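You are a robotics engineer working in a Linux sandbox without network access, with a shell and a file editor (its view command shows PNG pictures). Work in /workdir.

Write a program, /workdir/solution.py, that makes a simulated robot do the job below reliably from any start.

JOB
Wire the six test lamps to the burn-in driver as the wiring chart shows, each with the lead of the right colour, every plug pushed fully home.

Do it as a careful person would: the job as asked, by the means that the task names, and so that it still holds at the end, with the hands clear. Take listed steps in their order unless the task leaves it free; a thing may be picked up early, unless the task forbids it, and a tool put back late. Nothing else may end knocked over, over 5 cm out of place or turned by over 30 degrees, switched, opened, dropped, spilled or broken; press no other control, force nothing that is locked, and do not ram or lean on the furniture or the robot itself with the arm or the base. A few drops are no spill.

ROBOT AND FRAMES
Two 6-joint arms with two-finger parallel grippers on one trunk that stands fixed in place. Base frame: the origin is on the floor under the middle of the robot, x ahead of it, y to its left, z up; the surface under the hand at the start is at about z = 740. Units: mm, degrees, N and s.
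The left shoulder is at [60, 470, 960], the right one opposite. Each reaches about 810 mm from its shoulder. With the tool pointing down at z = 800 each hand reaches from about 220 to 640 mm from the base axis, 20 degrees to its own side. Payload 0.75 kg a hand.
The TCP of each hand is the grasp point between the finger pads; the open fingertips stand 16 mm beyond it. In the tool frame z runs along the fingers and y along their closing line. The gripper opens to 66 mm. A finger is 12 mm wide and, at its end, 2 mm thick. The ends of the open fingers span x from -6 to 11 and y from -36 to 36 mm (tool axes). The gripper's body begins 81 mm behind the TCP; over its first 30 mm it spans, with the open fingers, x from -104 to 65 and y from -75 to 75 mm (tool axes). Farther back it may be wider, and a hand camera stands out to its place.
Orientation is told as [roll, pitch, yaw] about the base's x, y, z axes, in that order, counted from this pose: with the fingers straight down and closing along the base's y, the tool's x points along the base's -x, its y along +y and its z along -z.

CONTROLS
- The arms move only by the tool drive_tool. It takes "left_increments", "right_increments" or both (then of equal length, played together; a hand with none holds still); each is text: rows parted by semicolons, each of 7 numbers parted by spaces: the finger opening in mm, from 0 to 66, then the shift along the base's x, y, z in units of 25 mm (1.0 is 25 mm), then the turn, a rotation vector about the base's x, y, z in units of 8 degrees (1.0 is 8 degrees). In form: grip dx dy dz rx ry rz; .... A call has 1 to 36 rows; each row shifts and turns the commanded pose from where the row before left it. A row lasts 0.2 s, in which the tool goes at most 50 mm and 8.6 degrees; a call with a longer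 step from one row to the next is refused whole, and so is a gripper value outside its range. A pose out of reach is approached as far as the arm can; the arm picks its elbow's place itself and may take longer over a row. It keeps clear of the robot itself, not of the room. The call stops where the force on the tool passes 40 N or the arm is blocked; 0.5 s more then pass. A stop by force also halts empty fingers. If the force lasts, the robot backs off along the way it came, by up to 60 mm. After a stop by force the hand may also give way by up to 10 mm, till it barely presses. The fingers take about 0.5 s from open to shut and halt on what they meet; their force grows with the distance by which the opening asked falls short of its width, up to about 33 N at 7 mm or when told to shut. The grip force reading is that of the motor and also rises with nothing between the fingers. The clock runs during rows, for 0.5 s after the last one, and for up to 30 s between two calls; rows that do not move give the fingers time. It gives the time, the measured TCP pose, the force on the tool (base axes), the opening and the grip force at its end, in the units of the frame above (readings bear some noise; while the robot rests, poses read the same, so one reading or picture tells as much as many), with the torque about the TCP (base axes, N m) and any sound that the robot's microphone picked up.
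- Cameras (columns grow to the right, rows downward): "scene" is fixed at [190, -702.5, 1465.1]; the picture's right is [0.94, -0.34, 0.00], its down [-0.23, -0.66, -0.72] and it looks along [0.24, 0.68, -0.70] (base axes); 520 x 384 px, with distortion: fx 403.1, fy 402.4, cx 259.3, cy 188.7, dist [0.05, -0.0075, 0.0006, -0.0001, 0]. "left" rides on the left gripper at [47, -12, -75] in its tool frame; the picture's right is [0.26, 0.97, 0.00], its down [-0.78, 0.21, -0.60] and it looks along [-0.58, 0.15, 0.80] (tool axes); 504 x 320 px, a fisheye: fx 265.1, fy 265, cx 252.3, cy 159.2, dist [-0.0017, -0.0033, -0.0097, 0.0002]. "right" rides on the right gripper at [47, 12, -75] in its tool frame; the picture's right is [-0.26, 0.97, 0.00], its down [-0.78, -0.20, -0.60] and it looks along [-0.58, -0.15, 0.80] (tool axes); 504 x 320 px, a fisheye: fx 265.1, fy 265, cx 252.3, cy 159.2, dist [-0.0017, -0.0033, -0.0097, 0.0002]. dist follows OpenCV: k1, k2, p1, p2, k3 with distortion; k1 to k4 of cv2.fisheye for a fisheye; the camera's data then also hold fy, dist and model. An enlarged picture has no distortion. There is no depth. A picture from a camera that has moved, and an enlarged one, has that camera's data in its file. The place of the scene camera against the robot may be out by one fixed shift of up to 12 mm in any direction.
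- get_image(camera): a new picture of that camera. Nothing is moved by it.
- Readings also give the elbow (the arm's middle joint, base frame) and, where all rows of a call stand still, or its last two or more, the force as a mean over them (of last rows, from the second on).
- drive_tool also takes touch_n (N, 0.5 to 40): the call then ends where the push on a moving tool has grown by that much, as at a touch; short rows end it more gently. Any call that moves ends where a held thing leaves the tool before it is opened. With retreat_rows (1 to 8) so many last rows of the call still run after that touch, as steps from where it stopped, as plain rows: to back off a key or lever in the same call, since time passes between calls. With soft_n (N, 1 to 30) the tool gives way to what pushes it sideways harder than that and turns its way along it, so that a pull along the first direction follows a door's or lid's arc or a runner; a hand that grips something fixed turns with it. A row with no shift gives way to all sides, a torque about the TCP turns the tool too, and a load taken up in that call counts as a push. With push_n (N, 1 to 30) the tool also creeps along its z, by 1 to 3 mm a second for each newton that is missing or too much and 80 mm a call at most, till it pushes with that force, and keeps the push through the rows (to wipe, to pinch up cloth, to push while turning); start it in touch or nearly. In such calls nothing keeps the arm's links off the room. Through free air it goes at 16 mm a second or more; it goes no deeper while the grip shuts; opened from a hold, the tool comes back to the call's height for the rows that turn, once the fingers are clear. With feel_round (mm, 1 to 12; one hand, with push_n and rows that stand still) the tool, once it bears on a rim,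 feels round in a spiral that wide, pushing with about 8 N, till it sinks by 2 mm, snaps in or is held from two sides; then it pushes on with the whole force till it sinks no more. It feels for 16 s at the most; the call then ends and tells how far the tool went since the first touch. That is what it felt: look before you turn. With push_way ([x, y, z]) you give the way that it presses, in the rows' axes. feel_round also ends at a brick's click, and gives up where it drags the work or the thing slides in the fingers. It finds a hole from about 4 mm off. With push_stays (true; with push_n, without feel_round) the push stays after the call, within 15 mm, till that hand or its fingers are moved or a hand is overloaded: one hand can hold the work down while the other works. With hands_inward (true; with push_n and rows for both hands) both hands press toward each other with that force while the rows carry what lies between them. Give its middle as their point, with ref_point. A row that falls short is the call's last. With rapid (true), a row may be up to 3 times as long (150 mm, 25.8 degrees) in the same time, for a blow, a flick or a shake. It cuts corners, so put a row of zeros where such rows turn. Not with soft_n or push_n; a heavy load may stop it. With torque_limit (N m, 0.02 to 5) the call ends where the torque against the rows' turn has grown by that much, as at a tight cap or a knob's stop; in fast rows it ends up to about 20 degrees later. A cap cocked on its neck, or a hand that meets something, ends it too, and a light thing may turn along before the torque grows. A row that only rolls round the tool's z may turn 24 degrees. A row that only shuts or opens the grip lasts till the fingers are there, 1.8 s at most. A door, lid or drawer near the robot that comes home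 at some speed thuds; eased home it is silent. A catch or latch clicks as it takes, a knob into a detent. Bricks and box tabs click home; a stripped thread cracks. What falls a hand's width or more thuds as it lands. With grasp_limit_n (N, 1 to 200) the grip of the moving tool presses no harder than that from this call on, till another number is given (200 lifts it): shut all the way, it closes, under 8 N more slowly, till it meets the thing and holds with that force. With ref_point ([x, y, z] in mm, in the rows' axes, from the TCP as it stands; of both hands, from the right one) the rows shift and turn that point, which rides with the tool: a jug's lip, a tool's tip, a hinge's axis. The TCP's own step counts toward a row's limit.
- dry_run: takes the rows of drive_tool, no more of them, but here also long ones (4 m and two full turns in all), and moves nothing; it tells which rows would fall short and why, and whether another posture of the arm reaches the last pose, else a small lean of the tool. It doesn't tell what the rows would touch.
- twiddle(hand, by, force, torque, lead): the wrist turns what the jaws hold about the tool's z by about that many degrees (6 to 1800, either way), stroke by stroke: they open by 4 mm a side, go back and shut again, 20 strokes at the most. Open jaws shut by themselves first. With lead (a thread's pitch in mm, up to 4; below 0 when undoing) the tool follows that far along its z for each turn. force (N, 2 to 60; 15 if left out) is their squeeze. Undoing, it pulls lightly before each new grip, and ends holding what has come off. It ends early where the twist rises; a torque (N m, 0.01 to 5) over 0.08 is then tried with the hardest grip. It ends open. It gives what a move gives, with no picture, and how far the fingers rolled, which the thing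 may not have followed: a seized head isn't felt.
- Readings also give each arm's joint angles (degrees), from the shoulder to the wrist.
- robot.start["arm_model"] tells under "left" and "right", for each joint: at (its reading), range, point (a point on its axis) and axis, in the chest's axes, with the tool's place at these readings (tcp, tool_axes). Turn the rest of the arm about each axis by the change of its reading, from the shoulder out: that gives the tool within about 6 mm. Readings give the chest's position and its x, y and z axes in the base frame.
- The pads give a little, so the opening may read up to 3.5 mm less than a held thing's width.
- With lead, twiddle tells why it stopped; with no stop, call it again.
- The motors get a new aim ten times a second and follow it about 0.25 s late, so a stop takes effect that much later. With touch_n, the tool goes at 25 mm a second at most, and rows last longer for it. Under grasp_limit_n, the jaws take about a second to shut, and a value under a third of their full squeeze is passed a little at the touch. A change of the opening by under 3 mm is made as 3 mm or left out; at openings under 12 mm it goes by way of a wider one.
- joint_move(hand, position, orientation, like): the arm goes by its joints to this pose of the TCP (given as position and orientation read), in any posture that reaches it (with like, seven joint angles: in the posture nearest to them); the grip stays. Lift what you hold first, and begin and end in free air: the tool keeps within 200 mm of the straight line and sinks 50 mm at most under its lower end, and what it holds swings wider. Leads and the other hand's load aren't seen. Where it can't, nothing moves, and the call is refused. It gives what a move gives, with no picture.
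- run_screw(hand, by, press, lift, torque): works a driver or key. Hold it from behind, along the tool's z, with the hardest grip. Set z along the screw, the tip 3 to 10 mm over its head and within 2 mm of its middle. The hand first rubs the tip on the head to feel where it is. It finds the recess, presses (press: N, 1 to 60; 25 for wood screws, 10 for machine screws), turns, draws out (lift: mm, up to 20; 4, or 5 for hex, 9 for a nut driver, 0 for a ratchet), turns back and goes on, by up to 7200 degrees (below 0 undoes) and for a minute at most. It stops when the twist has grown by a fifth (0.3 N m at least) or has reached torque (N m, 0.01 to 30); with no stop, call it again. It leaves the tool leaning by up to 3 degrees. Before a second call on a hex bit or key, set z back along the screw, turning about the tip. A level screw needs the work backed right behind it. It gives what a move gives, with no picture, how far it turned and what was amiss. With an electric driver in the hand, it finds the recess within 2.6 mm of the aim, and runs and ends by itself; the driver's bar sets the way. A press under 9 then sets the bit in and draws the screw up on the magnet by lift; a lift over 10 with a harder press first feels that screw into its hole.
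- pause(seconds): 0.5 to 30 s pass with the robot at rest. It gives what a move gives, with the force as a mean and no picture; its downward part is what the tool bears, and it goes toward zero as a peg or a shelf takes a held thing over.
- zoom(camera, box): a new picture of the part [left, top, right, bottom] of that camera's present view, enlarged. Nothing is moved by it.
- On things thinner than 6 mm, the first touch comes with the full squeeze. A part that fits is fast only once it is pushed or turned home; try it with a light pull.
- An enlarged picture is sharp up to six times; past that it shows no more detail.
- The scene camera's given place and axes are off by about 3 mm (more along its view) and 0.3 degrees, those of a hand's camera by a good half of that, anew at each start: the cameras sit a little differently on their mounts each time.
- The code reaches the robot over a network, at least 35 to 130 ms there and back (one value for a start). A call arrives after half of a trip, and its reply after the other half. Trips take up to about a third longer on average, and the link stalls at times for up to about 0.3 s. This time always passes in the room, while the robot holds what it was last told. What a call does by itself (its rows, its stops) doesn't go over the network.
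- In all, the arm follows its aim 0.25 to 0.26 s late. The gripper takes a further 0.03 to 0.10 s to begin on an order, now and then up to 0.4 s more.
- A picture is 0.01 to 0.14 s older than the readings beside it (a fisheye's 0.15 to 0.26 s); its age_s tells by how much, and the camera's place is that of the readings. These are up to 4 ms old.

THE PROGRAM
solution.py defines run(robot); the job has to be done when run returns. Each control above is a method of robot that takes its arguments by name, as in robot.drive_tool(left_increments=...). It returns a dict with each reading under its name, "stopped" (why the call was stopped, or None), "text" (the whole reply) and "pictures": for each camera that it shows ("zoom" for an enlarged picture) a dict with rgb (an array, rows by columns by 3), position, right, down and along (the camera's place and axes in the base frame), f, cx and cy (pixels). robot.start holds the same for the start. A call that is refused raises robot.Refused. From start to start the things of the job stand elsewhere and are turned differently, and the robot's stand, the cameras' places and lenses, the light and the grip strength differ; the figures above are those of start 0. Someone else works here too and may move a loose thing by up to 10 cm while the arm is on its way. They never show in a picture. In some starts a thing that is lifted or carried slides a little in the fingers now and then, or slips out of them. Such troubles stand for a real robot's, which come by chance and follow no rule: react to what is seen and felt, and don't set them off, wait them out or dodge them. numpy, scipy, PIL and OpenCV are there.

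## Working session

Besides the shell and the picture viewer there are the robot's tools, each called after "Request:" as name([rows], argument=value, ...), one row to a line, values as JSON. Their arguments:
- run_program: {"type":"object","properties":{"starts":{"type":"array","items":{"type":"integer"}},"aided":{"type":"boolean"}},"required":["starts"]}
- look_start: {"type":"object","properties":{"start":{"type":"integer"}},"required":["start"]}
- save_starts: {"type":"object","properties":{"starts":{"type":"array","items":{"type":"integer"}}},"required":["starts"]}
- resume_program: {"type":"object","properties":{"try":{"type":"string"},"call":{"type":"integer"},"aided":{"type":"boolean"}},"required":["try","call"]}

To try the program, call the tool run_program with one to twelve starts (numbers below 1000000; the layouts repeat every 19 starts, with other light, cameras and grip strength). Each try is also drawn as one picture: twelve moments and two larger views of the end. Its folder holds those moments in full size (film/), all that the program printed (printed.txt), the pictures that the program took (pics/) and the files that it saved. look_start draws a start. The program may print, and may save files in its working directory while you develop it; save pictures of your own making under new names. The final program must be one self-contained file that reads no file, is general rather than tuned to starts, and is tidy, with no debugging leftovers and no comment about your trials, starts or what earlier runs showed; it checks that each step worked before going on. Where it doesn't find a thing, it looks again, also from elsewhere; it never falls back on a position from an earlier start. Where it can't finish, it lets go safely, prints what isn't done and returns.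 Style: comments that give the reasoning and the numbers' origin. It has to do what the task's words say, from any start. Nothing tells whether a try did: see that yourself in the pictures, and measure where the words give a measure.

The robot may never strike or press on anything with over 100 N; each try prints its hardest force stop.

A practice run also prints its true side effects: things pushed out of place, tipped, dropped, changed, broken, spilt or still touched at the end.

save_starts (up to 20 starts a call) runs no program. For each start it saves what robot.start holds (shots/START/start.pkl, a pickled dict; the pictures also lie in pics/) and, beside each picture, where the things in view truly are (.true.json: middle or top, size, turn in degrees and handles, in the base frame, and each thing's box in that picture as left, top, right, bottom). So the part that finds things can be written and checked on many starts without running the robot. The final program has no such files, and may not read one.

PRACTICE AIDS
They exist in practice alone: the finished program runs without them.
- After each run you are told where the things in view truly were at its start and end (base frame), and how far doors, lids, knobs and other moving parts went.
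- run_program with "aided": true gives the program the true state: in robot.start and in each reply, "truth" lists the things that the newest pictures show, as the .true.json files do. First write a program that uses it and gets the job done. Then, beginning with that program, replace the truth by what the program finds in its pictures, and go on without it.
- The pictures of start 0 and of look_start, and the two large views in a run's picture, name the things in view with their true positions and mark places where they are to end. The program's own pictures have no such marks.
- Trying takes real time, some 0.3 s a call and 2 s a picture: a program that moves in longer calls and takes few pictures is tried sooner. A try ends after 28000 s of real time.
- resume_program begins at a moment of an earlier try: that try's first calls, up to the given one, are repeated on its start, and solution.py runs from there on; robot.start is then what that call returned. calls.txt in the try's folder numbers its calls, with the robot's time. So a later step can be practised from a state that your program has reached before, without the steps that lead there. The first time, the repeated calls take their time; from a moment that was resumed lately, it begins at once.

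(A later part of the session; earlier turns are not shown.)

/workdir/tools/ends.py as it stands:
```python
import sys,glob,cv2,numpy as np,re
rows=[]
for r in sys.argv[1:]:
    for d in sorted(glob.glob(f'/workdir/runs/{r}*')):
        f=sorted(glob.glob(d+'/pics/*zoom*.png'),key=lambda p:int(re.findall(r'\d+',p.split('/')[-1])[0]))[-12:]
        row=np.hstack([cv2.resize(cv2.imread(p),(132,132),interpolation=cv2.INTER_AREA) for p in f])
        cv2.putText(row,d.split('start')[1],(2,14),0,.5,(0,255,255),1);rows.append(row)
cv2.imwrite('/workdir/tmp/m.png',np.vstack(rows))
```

View /workdir/tmp/m.png

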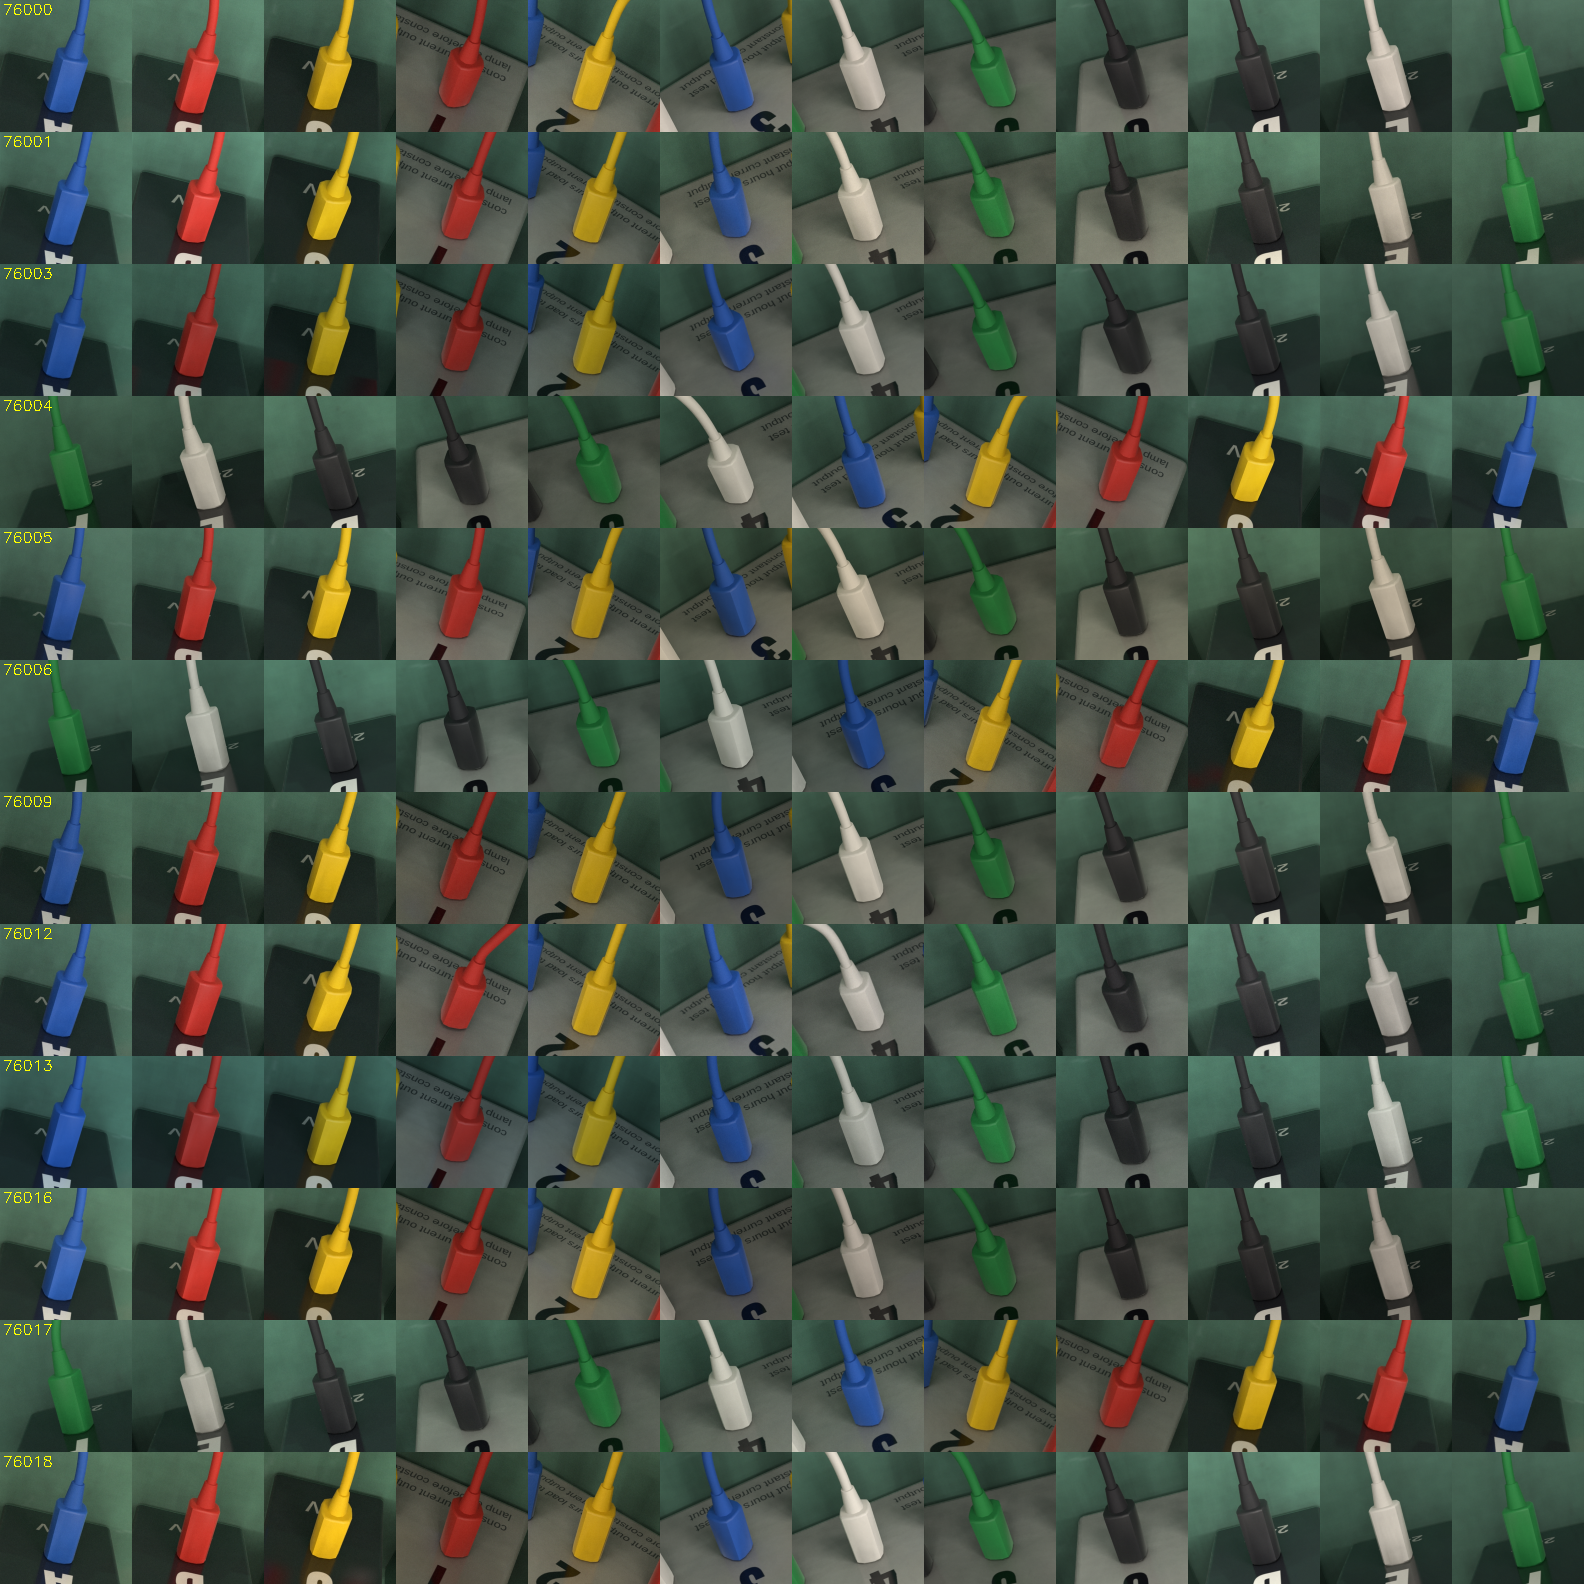

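Request:
run_program(starts=[76002,76007,76008,76010,76011,76014,76015])

```text
start 76002: the program ran to its end; ended at 896 s after 691 calls; force stops 0; side effects: none; picture: runs/038_start76002/film.png
truly, at the start (base frame, mm): red lead middle [345.0, 186.0, 743.0]; red plug middle [469.0, 157.0, 747.0], turned -117.0 degrees; red plug middle [442.0, 104.0, 747.0], turned -117.0 degrees; yellow lead middle [356.0, 289.0, 743.0]; yellow plug middle [480.0, 318.0, 747.0], turned -90.0 degrees; yellow plug middle [479.0, 258.0, 747.0], turned -90.0 degrees; blue lead middle [315.0, 59.0, 743.0]; blue plug middle [442.0, 48.0, 747.0], turned -109.0 degrees; blue plug middle [423.0, -9.0, 747.0], turned -109.0 degrees; white lead middle [313.0, -301.0, 743.0]; white plug middle [440.0, -308.0, 747.0], turned -107.0 degrees; white plug middle [423.0, -365.0, 747.0], turned -107.0 degrees; green lead middle [279.0, -95.0, 743.0]; green plug middle [404.0, -71.0, 747.0], turned -93.0 degrees; green plug middle [401.0, -131.0, 747.0], turned -93.0 degrees; black lead middle [277.0, -217.0, 743.0]
truly, at the end (base frame, mm): red lead middle [402.0, 137.0, 758.0]; red plug middle [517.0, 220.0, 785.0], turned -90.0 degrees; red plug middle [517.0, 50.0, 785.0], turned -91.0 degrees; yellow lead middle [398.0, 72.0, 764.0]; yellow plug middle [517.0, 140.0, 785.0], turned -90.0 degrees; yellow plug middle [517.0, 10.0, 785.0], turned -90.0 degrees; blue lead middle [431.0, 136.0, 767.0]; blue plug middle [517.0, 300.0, 785.0], turned -89.0 degrees; blue plug middle [517.0, -30.0, 785.0], turned -91.0 degrees; white lead middle [410.0, -201.0, 789.0]; white plug middle [517.0, -70.0, 785.0], turned -89.0 degrees; white plug middle [517.0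, -320.0, 785.0], turned -90.0 degrees; green lead middle [421.0, -255.0, 763.0]; green plug middle [517.0, -110.0, 785.0], turned -89.0 degrees; green plug middle [517.0, -400.0, 785.0], turned -91.0 degrees; black lead middle [404.0, -208.0, 771.0]
chart: {'red': ('1', 'B'), 'yellow': ('2', 'C'), 'blue': ('3', 'A'), 'green': ('5', 'F'), 'white': ('4', 'E'), 'black': ('6', 'D')}
the right arm stopped: stopped in row 2 (right hand): the held thing left the tool; the commanded pose is now the measured one
All twelve plugs are home.

start 76007: the program ran to its end; ended at 818 s after 635 calls; force stops 0; side effects: none; picture: runs/038_start76007/film.png
truly, at the start (base frame, mm): red lead middle [344.0, 168.0, 743.0]; red plug middle [470.0, 183.0, 747.0], turned -97.0 degrees; red plug middle [463.0, 123.0, 747.0], turned -97.0 degrees; yellow lead middle [305.0, 279.0, 743.0]; yellow plug middle [431.0, 291.0, 747.0], turned -98.0 degrees; yellow plug middle [423.0, 232.0, 747.0], turned -98.0 degrees; blue lead middle [295.0, 5.0, 743.0]; blue plug middle [409.0, 63.0, 747.0], turned -77.0 degrees; blue plug middle [422.0, 4.0, 747.0], turned -77.0 degrees; white lead middle [313.0, -367.0, 743.0]; white plug middle [435.0, -331.0, 747.0], turned -87.0 degrees; white plug middle [438.0, -391.0, 747.0], turned -87.0 degrees; green lead middle [317.0, -109.0, 743.0]; green plug middle [438.0, -71.0, 747.0], turned -86.0 degrees; green plug middle [442.0, -131.0, 747.0], turned -86.0 degrees; black lead middle [288.0, -273.0, 743.0]
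truly, at the end (base frame, mm): red lead middle [402.0, 134.0, 759.0]; red plug middle [517.0, 220.0, 785.0], turned -90.0 degrees; red plug middle [517.0, 50.0, 785.0], turned -90.0 degrees; yellow lead middle [397.0, 74.0, 765.0]; yellow plug middle [516.0, 140.0, 786.0], turned -90.0 degrees; yellow plug middle [516.0, 10.0, 785.0], turned -91.0 degrees; blue lead middle [431.0, 135.0, 767.0]; blue plug middle [517.0, 300.0, 785.0], turned -90.0 degrees; blue plug middle [516.0, -30.0, 785.0], turned -92.0 degrees; white lead middle [411.0, -195.0, 765.0]; white plug middle [517.0, -70.0, 785.0], turned -89.0 degrees; white plug middle [517.0, -320.0, 785.0], turned -90.0 degrees; green lead middle [420.0, -254.0, 765.0]; green plug middle [516.0, -111.0, 785.0], turned -88.0 degrees; green plug middle [517.0, -400.0, 785.0], turned -90.0 degrees; black lead middle [397.0, -188.0, 760.0]
chart: {'red': ('1', 'B'), 'yellow': ('2', 'C'), 'blue': ('3', 'A'), 'green': ('5', 'F'), 'white': ('4', 'E'), 'black': ('6', 'D')}
All twelve plugs are home.

start 76008: the program ran to its end; ended at 865 s after 651 calls; force stops 0; side effects: none; picture: runs/038_start76008/film.png
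truly, at the start (base frame, mm): red lead middle [355.0, 113.0, 743.0]; red plug middle [468.0, 171.0, 747.0], turned -77.0 degrees; red plug middle [482.0, 112.0, 747.0], turned -77.0 degrees; yellow lead middle [305.0, 279.0, 743.0]; yellow plug middle [432.0, 274.0, 747.0], turned -106.0 degrees; yellow plug middle [415.0, 216.0, 747.0], turned -106.0 degrees; blue lead middle [287.0, -7.0, 743.0]; blue plug middle [406.0, 39.0, 747.0], turned -82.0 degrees; blue plug middle [414.0, -21.0, 747.0], turned -82.0 degrees; white lead middle [358.0, -348.0, 743.0]; white plug middle [485.0, -338.0, 747.0], turned -99.0 degrees; white plug middle [475.0, -397.0, 747.0], turned -99.0 degrees; green lead middle [298.0, -145.0, 743.0]; green plug middle [403.0, -73.0, 747.0], turned -69.0 degrees; green plug middle [425.0, -129.0, 747.0], turned -69.0 degrees; black lead middle [345.0, -252.0, 743.0]
truly, at the end (base frame, mm): red lead middle [403.0, 132.0, 758.0]; red plug middle [517.0, 220.0, 785.0], turned -90.0 degrees; yellow lead middle [397.0, 71.0, 764.0]; yellow plug middle [517.0, 140.0, 785.0], turned -90.0 degrees; blue lead middle [432.0, 135.0, 766.0]; white lead middle [411.0, -195.0, 765.0]; white plug middle [516.0, -320.0, 784.0], turned -89.0 degrees; green lead middle [420.0, -255.0, 765.0]; green plug middle [517.0, -400.0, 785.0], turned -90.0 degrees; black lead middle [397.0, -196.0, 759.0]; black plug middle [517.0, -150.0, 785.0], turned -90.0 degrees; black plug middle [517.0, -240.0, 785.0], turned -90.0 degrees; red filter middle [410.0, 661.0, 746.0], turned -90.0 degrees; spot reflector middle [505.0, 661.0, 757.0], turned -90.0 degrees; blue filter middle [410.0, 743.0, 746.0], turned -90.0 degrees; spot reflector middle [505.0, 743.0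, 757.0], turned -90.0 degrees
chart: {'red': ('1', 'B'), 'yellow': ('2', 'C'), 'blue': ('3', 'A'), 'green': ('5', 'F'), 'white': ('4', 'E'), 'black': ('6', 'D')}
All twelve plugs are home.

start 76010: the program ran to its end; ended at 858 s after 618 calls; force stops 0; side effects: none; picture: runs/038_start76010/film.png
truly, at the start (base frame, mm): red lead middle [350.0, 87.0, 743.0]; red plug middle [444.0, 173.0, 747.0], turned -61.0 degrees; red plug middle [472.0, 120.0, 747.0], turned -62.0 degrees; yellow lead middle [340.0, 342.0, 743.0]; yellow plug middle [465.0, 323.0, 747.0], turned -112.0 degrees; yellow plug middle [443.0, 267.0, 747.0], turned -112.0 degrees; blue lead middle [317.0, 7.0, 744.0]; blue plug middle [437.0, 48.0, 747.0], turned -82.0 degrees; blue plug middle [442.0, -2.0, 747.0], turned -83.0 degrees; white lead middle [302.0, -368.0, 743.0]; white plug middle [409.0, -298.0, 747.0], turned -70.0 degrees; white plug middle [429.0, -355.0, 747.0], turned -70.0 degrees; green lead middle [321.0, -113.0, 743.0]; green plug middle [437.0, -62.0, 747.0], turned -80.0 degrees; green plug middle [448.0, -122.0, 747.0], turned -80.0 degrees; black lead middle [372.0, -249.0, 743.0]
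truly, at the end (base frame, mm): red lead middle [402.0, 130.0, 757.0]; red plug middle [517.0, 220.0, 784.0], turned -90.0 degrees; yellow lead middle [397.0, 74.0, 764.0]; yellow plug middle [516.0, 140.0, 785.0], turned -90.0 degrees; blue lead middle [431.0, 135.0, 766.0]; blue plug middle [516.0, 300.0, 784.0], turned -89.0 degrees; white lead middle [411.0, -194.0, 764.0]; white plug middle [517.0, -320.0, 785.0], turned -91.0 degrees; green lead middle [420.0, -255.0, 764.0]; green plug middle [517.0, -110.0, 785.0], turned -89.0 degrees; green plug middle [517.0, -400.0, 785.0], turned -91.0 degrees; black lead middle [401.0, -172.0, 760.0]; black plug middle [517.0, -150.0, 785.0], turned -90.0 degrees; black plug middle [517.0, -240.0, 785.0], turned -90.0 degrees; red filter middle [410.0, 661.0, 746.0], turned -90.0 degrees; spot reflector middle [505.0, 661.0, 757.0], turned -90.0 degrees
chart: {'red': ('1', 'B'), 'yellow': ('2', 'C'), 'blue': ('3', 'A'), 'green': ('5', 'F'), 'white': ('4', 'E'), 'black': ('6', 'D')}
All twelve plugs are home.

start 76011: the program ran to its end; ended at 911 s after 703 calls; force stops 0; side effects: none; picture: runs/038_start76011/film.png
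truly, at the start (base frame, mm): red lead middle [298.0, 105.0, 743.0]; red plug middle [420.0, 138.0, 747.0], turned -88.0 degrees; red plug middle [422.0, 78.0, 747.0], turned -88.0 degrees; yellow lead middle [337.0, 252.0, 743.0]; yellow plug middle [444.0, 319.0, 747.0], turned -71.0 degrees; yellow plug middle [463.0, 263.0, 747.0], turned -71.0 degrees; blue lead middle [336.0, -41.0, 743.0]; blue plug middle [451.0, 13.0, 747.0], turned -79.0 degrees; blue plug middle [463.0, -46.0, 747.0], turned -79.0 degrees; white lead middle [339.0, -314.0, 743.0]; white plug middle [464.0, -291.0, 747.0], turned -93.0 degrees; white plug middle [460.0, -351.0, 747.0], turned -93.0 degrees; green lead middle [346.0, -122.0, 743.0]; green plug middle [468.0, -99.0, 747.0], turned -88.0 degrees; green plug middle [470.0, -159.0, 747.0], turned -88.0 degrees; black lead middle [271.0, -182.0, 743.0]
truly, at the end (base frame, mm): red lead middle [401.0, 130.0, 760.0]; red plug middle [517.0, 220.0, 785.0], turned -90.0 degrees; yellow lead middle [398.0, 73.0, 765.0]; yellow plug middle [516.0, 140.0, 786.0], turned -90.0 degrees; yellow plug middle [517.0, 10.0, 785.0], turned -90.0 degrees; blue lead middle [433.0, 135.0, 766.0]; blue plug middle [517.0, 300.0, 785.0], turned -90.0 degrees; white lead middle [411.0, -194.0, 767.0]; white plug middle [517.0, -320.0, 785.0], turned -90.0 degrees; green lead middle [421.0, -252.0, 763.0]; green plug middle [517.0, -400.0, 785.0], turned -90.0 degrees; black lead middle [396.0, -195.0, 762.0]; black plug middle [517.0, -240.0, 785.0], turned -90.0 degrees; red filter middle [410.0, 661.0, 746.0], turned -90.0 degrees; spot reflector middle [505.0, 661.0, 757.0], turned -90.0 degrees; blue filter middle [410.0, 743.0, 746.0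], turned -90.0 degrees
chart: {'red': ('1', 'B'), 'yellow': ('2', 'C'), 'blue': ('3', 'A'), 'green': ('5', 'F'), 'white': ('4', 'E'), 'black': ('6', 'D')}
the black plug is no longer where it was seen
All twelve plugs are home.

start 76014: the program ran to its end; ended at 863 s after 631 calls; force stops 0; side effects: none; picture: runs/038_start76014/film.png
truly, at the start (base frame, mm): red lead middle [317.0, 92.0, 743.0]; red plug middle [423.0, 162.0, 747.0], turned -70.0 degrees; red plug middle [444.0, 106.0, 747.0], turned -70.0 degrees; yellow lead middle [276.0, 318.0, 743.0]; yellow plug middle [401.0, 293.0, 747.0], turned -115.0 degrees; yellow plug middle [375.0, 239.0, 747.0], turned -115.0 degrees; blue lead middle [302.0, 11.0, 743.0]; blue plug middle [418.0, 64.0, 747.0], turned -79.0 degrees; blue plug middle [429.0, 5.0, 747.0], turned -79.0 degrees; white lead middle [342.0, -360.0, 743.0]; white plug middle [461.0, -317.0, 747.0], turned -84.0 degrees; white plug middle [468.0, -377.0, 747.0], turned -84.0 degrees; green lead middle [341.0, -102.0, 743.0]; green plug middle [455.0, -45.0, 747.0], turned -77.0 degrees; green plug middle [468.0, -103.0, 747.0], turned -77.0 degrees; black lead middle [315.0, -214.0, 743.0]
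truly, at the end (base frame, mm): red lead middle [402.0, 132.0, 759.0]; red plug middle [517.0, 220.0, 785.0], turned -90.0 degrees; yellow lead middle [397.0, 72.0, 765.0]; yellow plug middle [517.0, 140.0, 785.0], turned -90.0 degrees; blue lead middle [431.0, 135.0, 768.0]; blue plug middle [517.0, 300.0, 785.0], turned -89.0 degrees; white lead middle [411.0, -195.0, 767.0]; white plug middle [517.0, -320.0, 785.0], turned -90.0 degrees; green lead middle [420.0, -254.0, 766.0]; green plug middle [517.0, -400.0, 785.0], turned -90.0 degrees; black lead middle [398.0, -208.0, 761.0]; black plug middle [517.0, -240.0, 785.0], turned -90.0 degrees; red filter middle [410.0, 661.0, 746.0], turned -90.0 degrees; spot reflector middle [505.0, 661.0, 757.0], turned -90.0 degrees; blue filter middle [410.0, 743.0, 746.0], turned -90.0 degrees; spot reflector middle [505.0, 743.0, 757.0], turned -90.0 degrees
chart: {'red': ('1', 'B'), 'yellow': ('2', 'C'), 'blue': ('3', 'A'), 'green': ('5', 'F'), 'white': ('4', 'E'), 'black': ('6', 'D')}
All twelve plugs are home.

start 76015: the program ran to its end; ended at 822 s after 622 calls; force stops 0; side effects: none; picture: runs/038_start76015/film.png
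truly, at the start (base frame, mm): red lead middle [343.0, 130.0, 743.0]; red plug middle [464.0, 170.0, 747.0], turned -85.0 degrees; red plug middle [468.0, 110.0, 747.0], turned -85.0 degrees; yellow lead middle [266.0, 262.0, 743.0]; yellow plug middle [392.0, 250.0, 747.0], turned -109.0 degrees; yellow plug middle [372.0, 193.0, 747.0], turned -109.0 degrees; blue lead middle [293.0, 14.0, 758.0]; blue plug middle [410.0, 40.0, 747.0], turned -74.0 degrees; blue plug middle [417.0, -1.0, 747.0], turned -86.0 degrees; white lead middle [336.0, -322.0, 743.0]; white plug middle [460.0, -290.0, 747.0], turned -89.0 degrees; white plug middle [460.0, -350.0, 747.0], turned -89.0 degrees; green lead middle [356.0, -40.0, 743.0]; green plug middle [480.0, -14.0, 747.0], turned -91.0 degrees; green plug middle [478.0, -74.0, 747.0], turned -92.0 degrees; black lead middle [346.0, -132.0, 743.0]
truly, at the end (base frame, mm): red lead middle [402.0, 135.0, 759.0]; red plug middle [516.0, 220.0, 784.0], turned -91.0 degrees; red plug middle [517.0, 50.0, 785.0], turned -90.0 degrees; yellow lead middle [397.0, 74.0, 766.0]; yellow plug middle [517.0, 140.0, 785.0], turned -90.0 degrees; yellow plug middle [517.0, 10.0, 785.0], turned -90.0 degrees; blue lead middle [436.0, 137.0, 772.0]; blue plug middle [517.0, 300.0, 785.0], turned 90.0 degrees; blue plug middle [517.0, -30.0, 785.0], turned 89.0 degrees; white lead middle [411.0, -195.0, 766.0]; white plug middle [516.0, -70.0, 784.0], turned -89.0 degrees; white plug middle [517.0, -320.0, 785.0], turned -90.0 degrees; green lead middle [420.0, -254.0, 766.0]; green plug middle [517.0, -110.0, 785.0], turned -90.0 degrees; green plug middle [517.0, -400.0, 785.0], turned -90.0 degrees; black lead middle [397.0,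 -198.0, 759.0]
chart: {'red': ('1', 'B'), 'yellow': ('2', 'C'), 'blue': ('3', 'A'), 'green': ('5', 'F'), 'white': ('4', 'E'), 'black': ('6', 'D')}
All twelve plugs are home.
```

```bash
cd /workdir && grep -n -i -E "truth|open\(|imwrite|pickle|TRACE|debug|trial|earlier run|start [0-9]|TODO|sleep" solution.py; sed -n 1,120p solution.py
```

```text
1296:                self.open()
1311:            self.open()
1344:    def open(self, opening=22.0):
1352:        self.open()
"""Wire six test lamps to the burn-in driver as the wiring chart shows.

1. Each hand looks along the row of sockets. The labels over the holes give the sockets'
   places and, in the same fit, how far each arm truly is from its readings.
2. The chart is read: which outlet and which lamp belong to each colour.
3. While all leads are loose, the two outermost are laid aside and hooked ones are parted, so
   that few plugs get buried under wired cables.
4. Plug by plug: find it, draw it into the open if need be, take it by its sides, measure how
   it lies in the fingers, set its pin into the hole, and push it till it is heard to snap home.
5. All plugs are looked over once more, and the hands go up and away.

Units are mm, degrees and N. Places are in the base frame unless said otherwise.
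"""
import collections
import contextlib
import functools
import itertools

import cv2
import numpy as np
from scipy.optimize import least_squares, linear_sum_assignment
from scipy.spatial.transform import Rotation

X, Y, Z = np.eye(3)
TOOL_DOWN = np.diag([-1.0, 1.0, -1.0])  # the tool's axes at orientation [0, 0, 0]
TABLE = 740.0                           # from the task
FINGERTIP = 16.0                        # beyond the TCP, from the task

# Sizes of the parts, measured in enlarged pictures.
SOCKET_HEIGHT = 45.0    # the holes over the table
LABEL_HEIGHT = 26.0     # the middle of a label's drawing below, over its hole
GLYPH_CELL = 1.5        # one character of that drawing, on the lamps and the driver
# A finger as two convex parts, blade and root (tool axes, y from its inner face).
FINGER_TIP = [(8, 0, 16), (-3, 0, 16), (8, 2, 16)]
FINGER_WAIST = [(20, 0, -26), (20, 19, -26), (-13, 0, -26)]
FINGER_PARTS = (np.array(FINGER_TIP + FINGER_WAIST),
                np.array(FINGER_WAIST + [(28, 3, -36), (28, 27, -36), (36, 60, -50),
                                         (20, 60, -75), (20, 3, -72), (-20, 0, -62)]))
GLYPH_ROWS = {
    "123456": """
        ........... ........... ........... ........... ........... ...........
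        ........... ........... ........... ........... ........... ...........
        ........... ........... ........... ........... ........... ...........
        .....*#+... ...+*#*+... ...+##*+... ....*###-.. ..######+.. ...+*##+...
        ...+###+... ..+#####+.. ..*#####+.. ...-####+.. ..######+.. ..+#####*..
        ..-####+... ..###*###.. ..###*##*.. ...+####+.. ..##*+++-.. ..*##+###..
        ..-*###+... .-##*.*##-. .-##+.###.. ...*####+.. ..##+...... ..##*.*##..
        ....+##*... .-##*.*##-. ..--..###.. ..-##*##+.. ..###*#+... ..##*..--..
        ....+##*... ..++-.###.. ....-###+.. ..+##+##+.. ..######+.. .-##*-+-...
        ....+##*... .....+##*.. ....-###-.. ..*#*-##+.. ..##*+##*.. .-######+..
        ....+##*... .....###-.. ....-###*.. ..##--##+.. ..--..###.. .-#######..
        ....+##*... ....*##+... ......###.. .-##--##+.. ......###.. .-##*-###-.
        ....+##*... ...+##*.... .-##+.###.. .+##+*##*.. .-##+.###.. .-##*.*##-.
        ....+##*... ..-##*..... .-##+.###.. .+#######-. .+##+.###.. .-##*.*##-.
        ....+##*... ..*##*---.. .-##*+##*.. .+#######-. .-##*+##*.. ..###+###..
        ....+##*... ..#######-. ..######+.. .....+##+.. ..######+.. ..*#####*..
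        ....+##*... .-#######-. ..-####*... .....-##+.. ..-####*... ...*###*...
        .....--.... ..-------.. ....--..... ......--... ....--..... .....-.....""",
    "ABCDEF": """
        ..-+++++... .-+++++-... ....++-.... .-+++++-... ..++++++-.. ..-++++++..
        ..+#####-.. .+######*.. ..-#####-.. .*######+.. ..######*.. ..*######..
        ..+#####+.. .+#######-. ..#######.. .*#######-. ..######*.. ..*######..
        ..*#####+.. .+##*-###+. .-###*###+. .*###+###+. ..####**-.. ..*###**+..
        ..*##*##*.. .+##*.###+. .+##*.*##+. .*##*.###+. ..###+..... ..*##*.....
        ..###*##*.. .+##*.###+. .+##*.*##+. .*##*.###+. ..###+..... ..*##*.....
        ..###+##*.. .+###+###-. .+##*.*##+. .*##*.###+. ..###*--... ..*###**+..
        ..###-###.. .+######+.. .+##*...... .*##*.###+. ..######+.. ..*#####*..
        .-###.###.. .+######*.. .+##*...... .*##*.###+. ..######+.. ..*#####*..
        .-###.###.. .+##*-###+. .+##*.---.. .*##*.###+. ..######+.. ..*##*++-..
        .-##*.###-. .+##*.*##+. .+##*.*##+. .*##*.###+. ..###+..... ..*##*.....
        .+###+###-. .+##*.*##*. .+##*.*##+. .*##*.###+. ..###+..... ..*##*.....
        .+#######+. .+##*.*##+. .+##*.*##+. .*##*.*##+. ..###+..... ..*##*.....
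        .*#######+. .+##*-###+. .+###-###+. .*##*-###+. ..###*++-.. ..*##*.....
        .*##+-*##+. .+#######-. .-#######-. .*#######-. ..#######.. ..*##*.....
        .*##+.+##*. .+######*.. ..+#####*.. .*######*.. ..#######.. ..*##*.....
        .***-.-**+. .-####*+... ...-***+... .+####*+... ..*###*#*.. ..+**+.....
        ........... ........... ........... ........... ........... ...........""",
}


def parse_glyphs():
    """The drawings as ink shares from 0 to 1, with a blank column on each side."""
    glyphs = {}
    for names, text in GLYPH_ROWS.items():
        for name, rows in zip(names, zip(*(line.split() for line in text.strip().splitlines()))):
            glyphs[name] = np.float32([[".-+*#".index(c) / 4 for c in f".{row}."] for row in rows])
    return glyphs


GLYPHS = parse_glyphs()
OUTLETS, LAMPS = GLYPH_ROWS


class Setback(Exception):
    """A step did not work; the caller may try it another way."""


# ---------------------------------------------------------------- geometry and pictures

def unit(v):
    return v / np.linalg.norm(v, axis=-1, keepdims=True)


def turn(vector):
    """Rotation matrix of a rotation vector in degrees."""
    return Rotation.from_rotvec(vector, degrees=True).as_matrix()


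def turn_between(before, after):
    return Rotation.from_matrix(after @ before.T).as_rotvec(degrees=True)


def hand_axes(pitch=0.0, roll=0.0, heading=0.0):
    """Tool axes: fingers swung forward by pitch, then rolled about the heading."""
    return turn(heading * Z) @ turn(roll * X) @ turn(-pitch * Y) @ TOOL_DOWN


def direction(heading):
    return np.array([np.cos(np.radians(heading)), np.sin(np.radians(heading)), 0.0])
```

```bash
cd /workdir && python3 tools/ends.py 038 && cmp solution.py tmp/final_v2.py && echo same; for d in runs/037_* runs/038_*; do echo "== $d"; grep -v "^chart" $d/printed.txt | cut -c1-200; done
```

```text
same
== runs/037_start76000
the right arm stopped: stopped in row 2 (right hand): the held thing left the tool; the commanded pose is now the measured one
All twelve plugs are home.
== runs/037_start76001
All twelve plugs are home.
== runs/037_start76003
All twelve plugs are home.
== runs/037_start76004
All twelve plugs are home.
== runs/037_start76005
All twelve plugs are home.
== runs/037_start76006
the right arm stopped: stopped in row 2 (right hand): the held thing left the tool; the commanded pose is now the measured one
All twelve plugs are home.
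== runs/037_start76009
the plug has slid too far in the fingers
All twelve plugs are home.
== runs/037_start76012
the plug does not lie in the fingers as it should
the left arm stopped: stopped in row 6 (left hand): the force on the tool passed its limit at 45 N (the readings are from after the stop); the commanded pose is now the measured one
All twelve plugs are home.
== runs/037_start76013
All twelve plugs are home.
== runs/037_start76016
the fingers do not get down beside the green plug
the fingers did not catch the green cable
All twelve plugs are home.
== runs/037_start76017
All twelve plugs are home.
== runs/037_start76018
All twelve plugs are home.
== runs/038_start76002
the right arm stopped: stopped in row 2 (right hand): the held thing left the tool; the commanded pose is now the measured one
All twelve plugs are home.
== runs/038_start76007
All twelve plugs are home.
== runs/038_start76008
All twelve plugs are home.
== runs/038_start76010
All twelve plugs are home.
== runs/038_start76011
the black plug is no longer where it was seen
All twelve plugs are home.
== runs/038_start76014
All twelve plugs are home.
== runs/038_start76015
All twelve plugs are home.
```

View /workdir/tmp/m.png

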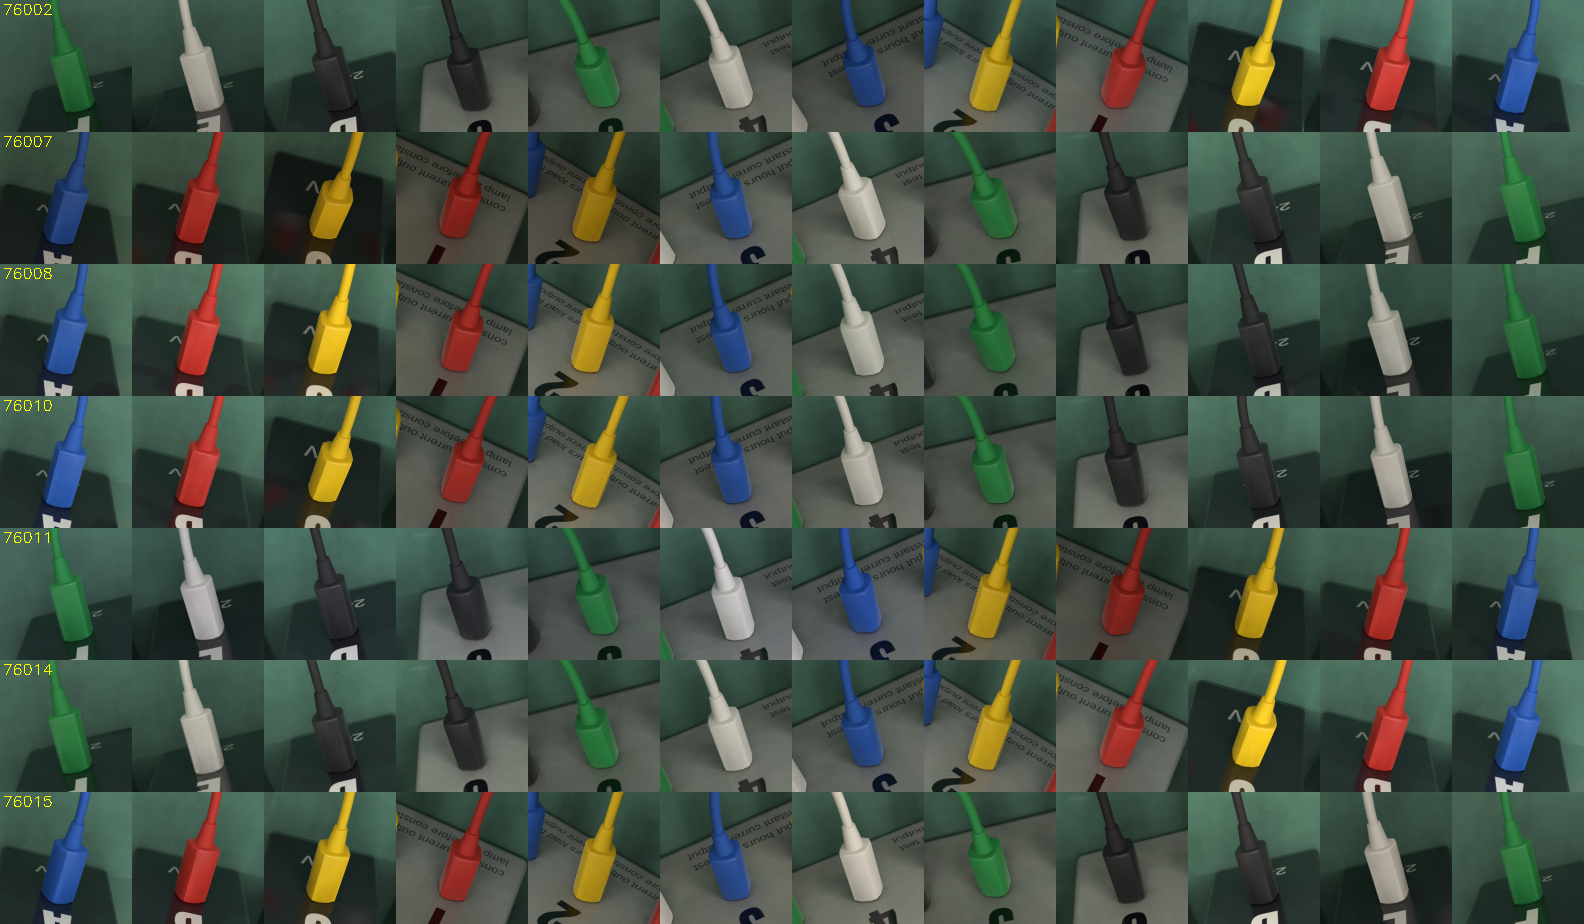

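View /workdir/runs/038_start76015/film.png

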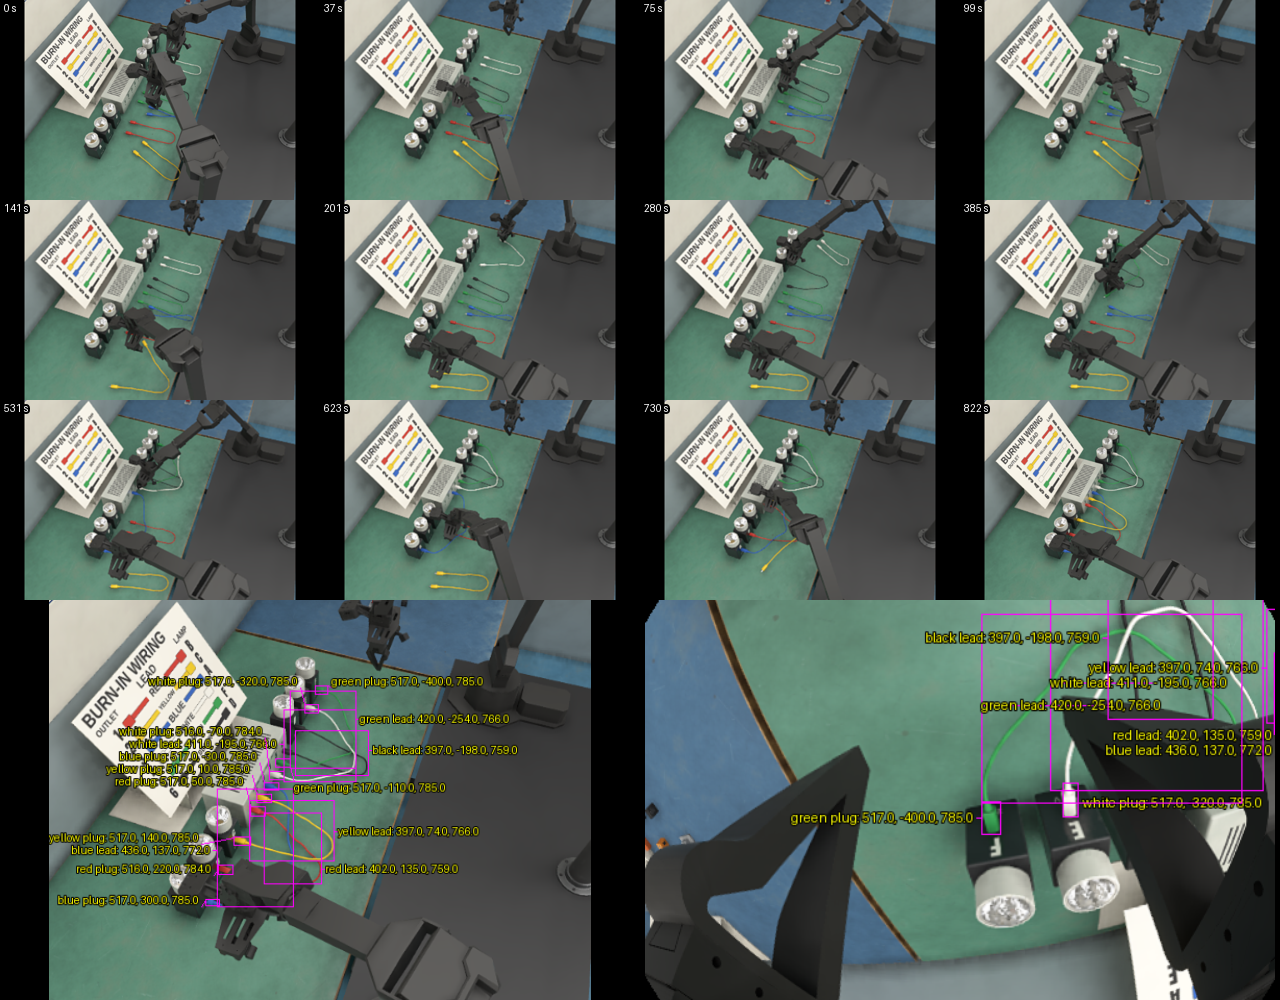

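```bash
cd /workdir && for d in runs/037_start76000 runs/037_start76006 runs/038_start76002 runs/037_start76012; do echo "=== $d"; ls $d; grep -n -i -E "left the tool|passed its limit|thud" $d/calls.txt | cut -c1-300; done; head -20 runs/038_start76002/calls.txt | cut -c1-250
```

```text
=== runs/037_start76000
calls.txt
film
film.png
pics
printed.txt
solution.py
=== runs/037_start76006
calls.txt
film
film.png
pics
printed.txt
solution.py
=== runs/038_start76002
calls.txt
film
film.png
pics
printed.txt
solution.py
=== runs/037_start76012
calls.txt
film
film.png
pics
printed.txt
solution.py
1 2.4 s drive_tool
2 4.6 s drive_tool
3 7.6 s drive_tool
4 7.6 s get_image
5 9.5 s drive_tool
6 9.6 s get_image
7 12.0 s drive_tool
8 12.1 s get_image
9 14.6 s drive_tool
10 14.7 s get_image
11 17.7 s drive_tool
12 17.8 s get_image
13 20.2 s drive_tool
14 20.2 s get_image
15 23.1 s drive_tool
16 23.1 s get_image
17 25.9 s drive_tool
18 25.9 s get_image
19 28.1 s drive_tool
20 28.2 s get_image
```

```bash
cd /workdir && grep -n "arm stopped" -B25 -A12 solution.py | sed -n 1,80p; ls runs/038_start76002/pics | head -30; ls runs/038_start76002/pics | wc -l; ls tools
```

```text
335-        lead += torque / self.STIFFNESS - self.SAG * weight
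336-        return self.forward(joints - self.misreading(joints, self.errors) + lead)
337-
338-    def head(self, change):
339-        """Note which way the joints are about to go; one that hardly moves stays as it was."""
340-        self.going = np.where(np.abs(change) > 0.02, np.sign(change), self.going)
341-
342-    def send(self, poses, still=0, **options):
343-        """Command these poses row by row, then stand still for so many rows."""
344-        rows = []
345-        for position, axes in poses:
346-            shift, twist = position - self.command[0], turn_between(self.command[1], axes)
347-            parts = int(max(np.linalg.norm(shift) / 48, np.linalg.norm(twist) / 8.3)) + 1
348-            rows += [np.r_[shift / 25, twist / 8] / parts] * parts
349-            self.command = position, axes
350-        rows += [np.zeros(6)] * still
351-        for first in range(0, len(rows), 36):
352-            text = ";".join(" ".join(f"{v:.5f}" for v in (self.grip, *row))
353-                            for row in rows[first:first + 36])
354-            reply = self.robot.drive_tool(**{f"{self.hand}_increments": text}, **options)
355-            self.note(reply)
356-            if reply["stopped"] or "out of reach" in reply["text"]:
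357-                for arm in self, self.other:
358-                    arm.note(reply)
359-                    arm.guess_command()
360:                raise Setback(f"the {self.hand} arm stopped: {reply['stopped'] or 'out of reach'}")
361-
362-    def path(self, waypoints, step=35.0):
363-        """The joints along straight lines through true poses, step mm apart, closer at the end."""
364-        path, (position, axes) = [self.joints], self.pose
365-        for index, (goal, goal_axes) in enumerate(waypoints, 1):
366-            shift, twist = goal - position, turn_between(axes, goal_axes)
367-            rows = int(max(np.linalg.norm(shift) / step, np.linalg.norm(twist) / 6.0)) + 1
368-            shares = np.arange(1.0, rows + 1) / rows
369-            if index == len(waypoints):
370-                shares = np.r_[shares[:-1], 1 - 0.25 / rows, 1.0]
371-            for share in shares:
372-                ahead = self.inverse(position + share * shift, turn(share * twist) @ axes, path[-1])
000_left.json
000_left.png
000_right.json
000_right.png
000_scene.json
000_scene.png
005_left.json
005_left.png
007_left.json
007_left.png
009_left.json
009_left.png
012_left.json
012_left.png
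014_left.json
014_left.png
017_left.json
017_left.png
019_left.json
019_left.png
022_left.json
022_left.png
024_left.json
024_left.png
026_left.json
026_left.png
029_left.json
029_left.png
031_left.json
031_left.png
356
__pycache__
an1.py
an2.py
an3.py
an4.py
an5.py
an6.py
an7.py
an8.py
ba1.py
ba2.py
ba3.py
ba4.py
build.py
calls.py
cam.py
col.py
core.py
core_v2.py
core_v4.py
dev.py
ed.py
ends.py
exp1.py
harness.py
kin.py
mont.py
pic.py
plot.py
rec.py
sol_dev.py
sol_over.py
stats.py
sv.py
t1.py
t10.py
t11.py
t12.py
t13.py
t14.py
t15.py
t16.py
t17.py
t18.py
t2.py
t3.py
t4.py
t5.py
t6.py
t7.py
t8.py
t9.py
tk.py
tk2.py
tk3.py
tq.sh
tr.sh
undef.py
views.py
```

```bash
cd /workdir && grep -l "left the tool" runs/03[0-6]_*/printed.txt; for f in $(grep -l "left the tool" runs/03[3-6]_*/printed.txt); do echo "=== $f"; grep -n "left the tool" -B7 -A3 $f | cut -c1-220; done | head -120
```

```text
runs/030_start101/printed.txt
runs/030_start112/printed.txt
runs/030_start113/printed.txt
runs/030_start99/printed.txt
runs/031_start131/printed.txt
runs/032_start1013/printed.txt
runs/032_start1016/printed.txt
runs/032_start1019/printed.txt
runs/032_start1023/printed.txt
runs/032_start1024/printed.txt
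runs/032_start131/printed.txt
runs/032_start150/printed.txt
runs/034_start1900/printed.txt
runs/034_start1905/printed.txt
runs/034_start1916/printed.txt
runs/035_start3811/printed.txt
runs/036_start5700/printed.txt
runs/036_start5706/printed.txt
runs/036_start5709/printed.txt
runs/036_start5713/printed.txt
runs/036_start5718/printed.txt
=== runs/034_start1900/printed.txt
1:#406 the right arm stopped: stopped in row 2 (right hand): the held thing left the tool; the commanded pose is now 
2-#729 All twelve plugs are home.
3-#729 t 995.7 real 1721 heard [] snaps 12
=== runs/034_start1905/printed.txt
1:#468 the left arm stopped: stopped in row 2 (left hand): the held thing left the tool; the commanded pose is now th
2:#489 the left arm stopped: stopped in row 2 (left hand): the held thing left the tool; the commanded pose is now th
3-#728 All twelve plugs are home.
4-#728 t 951.9 real 1872 heard [] snaps 12
=== runs/034_start1916/printed.txt
1:#522 the left arm stopped: stopped in row 1 (left hand): the held thing left the tool; the commanded pose is now th
2-#757 All twelve plugs are home.
3-#757 t 979.7 real 1696 heard [] snaps 12
=== runs/035_start3811/printed.txt
1-chart: {'red': ('1', 'B'), 'yellow': ('2', 'C'), 'blue': ('3', 'A'), 'green': ('5', 'F'), 'white': ('4', 'E'), 'black': ('6', 'D')}
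2:the right arm stopped: stopped in row 2 (right hand): the held thing left the tool; the commanded pose is now the measured one
3-All twelve plugs are home.
=== runs/036_start5700/printed.txt
1:#401 the right arm stopped: stopped in row 2 (right hand): the held thing left the tool; the commanded pose is now 
2-#703 All twelve plugs are home.
3-#703 t 939.0 real 1413 heard [] snaps 12
=== runs/036_start5706/printed.txt
1-#342 the plug does not lie in the fingers as it should
2:#362 the right arm stopped: stopped in row 2 (right hand): the held thing left the tool; the commanded pose is now 
3:#379 the right arm stopped: stopped in row 2 (right hand): the held thing left the tool; the commanded pose is now 
4-#632 the fingers do not get down beside the blue plug
5-#853 All twelve plugs are home.
6-#853 t 1119.2 real 1663 heard ['pop'] snaps 13
=== runs/036_start5709/printed.txt
1:#413 the right arm stopped: stopped in row 2 (right hand): the held thing left the tool; the commanded pose is now 
2-#693 All twelve plugs are home.
3-#693 t 889.8 real 1338 heard [] snaps 12
=== runs/036_start5713/printed.txt
1:#480 the left arm stopped: stopped in row 2 (left hand): the held thing left the tool; the commanded pose is now th
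2-#687 All twelve plugs are home.
3-#687 t 893.9 real 1400 heard [] snaps 12
=== runs/036_start5718/printed.txt
1-#458 the white plug is no longer where it was seen
2:#657 the left arm stopped: stopped in row 2 (left hand): the held thing left the tool; the commanded pose is now th
3-#714 All twelve plugs are home.
4-#714 t 933.0 real 1401 heard [] snaps 12
```

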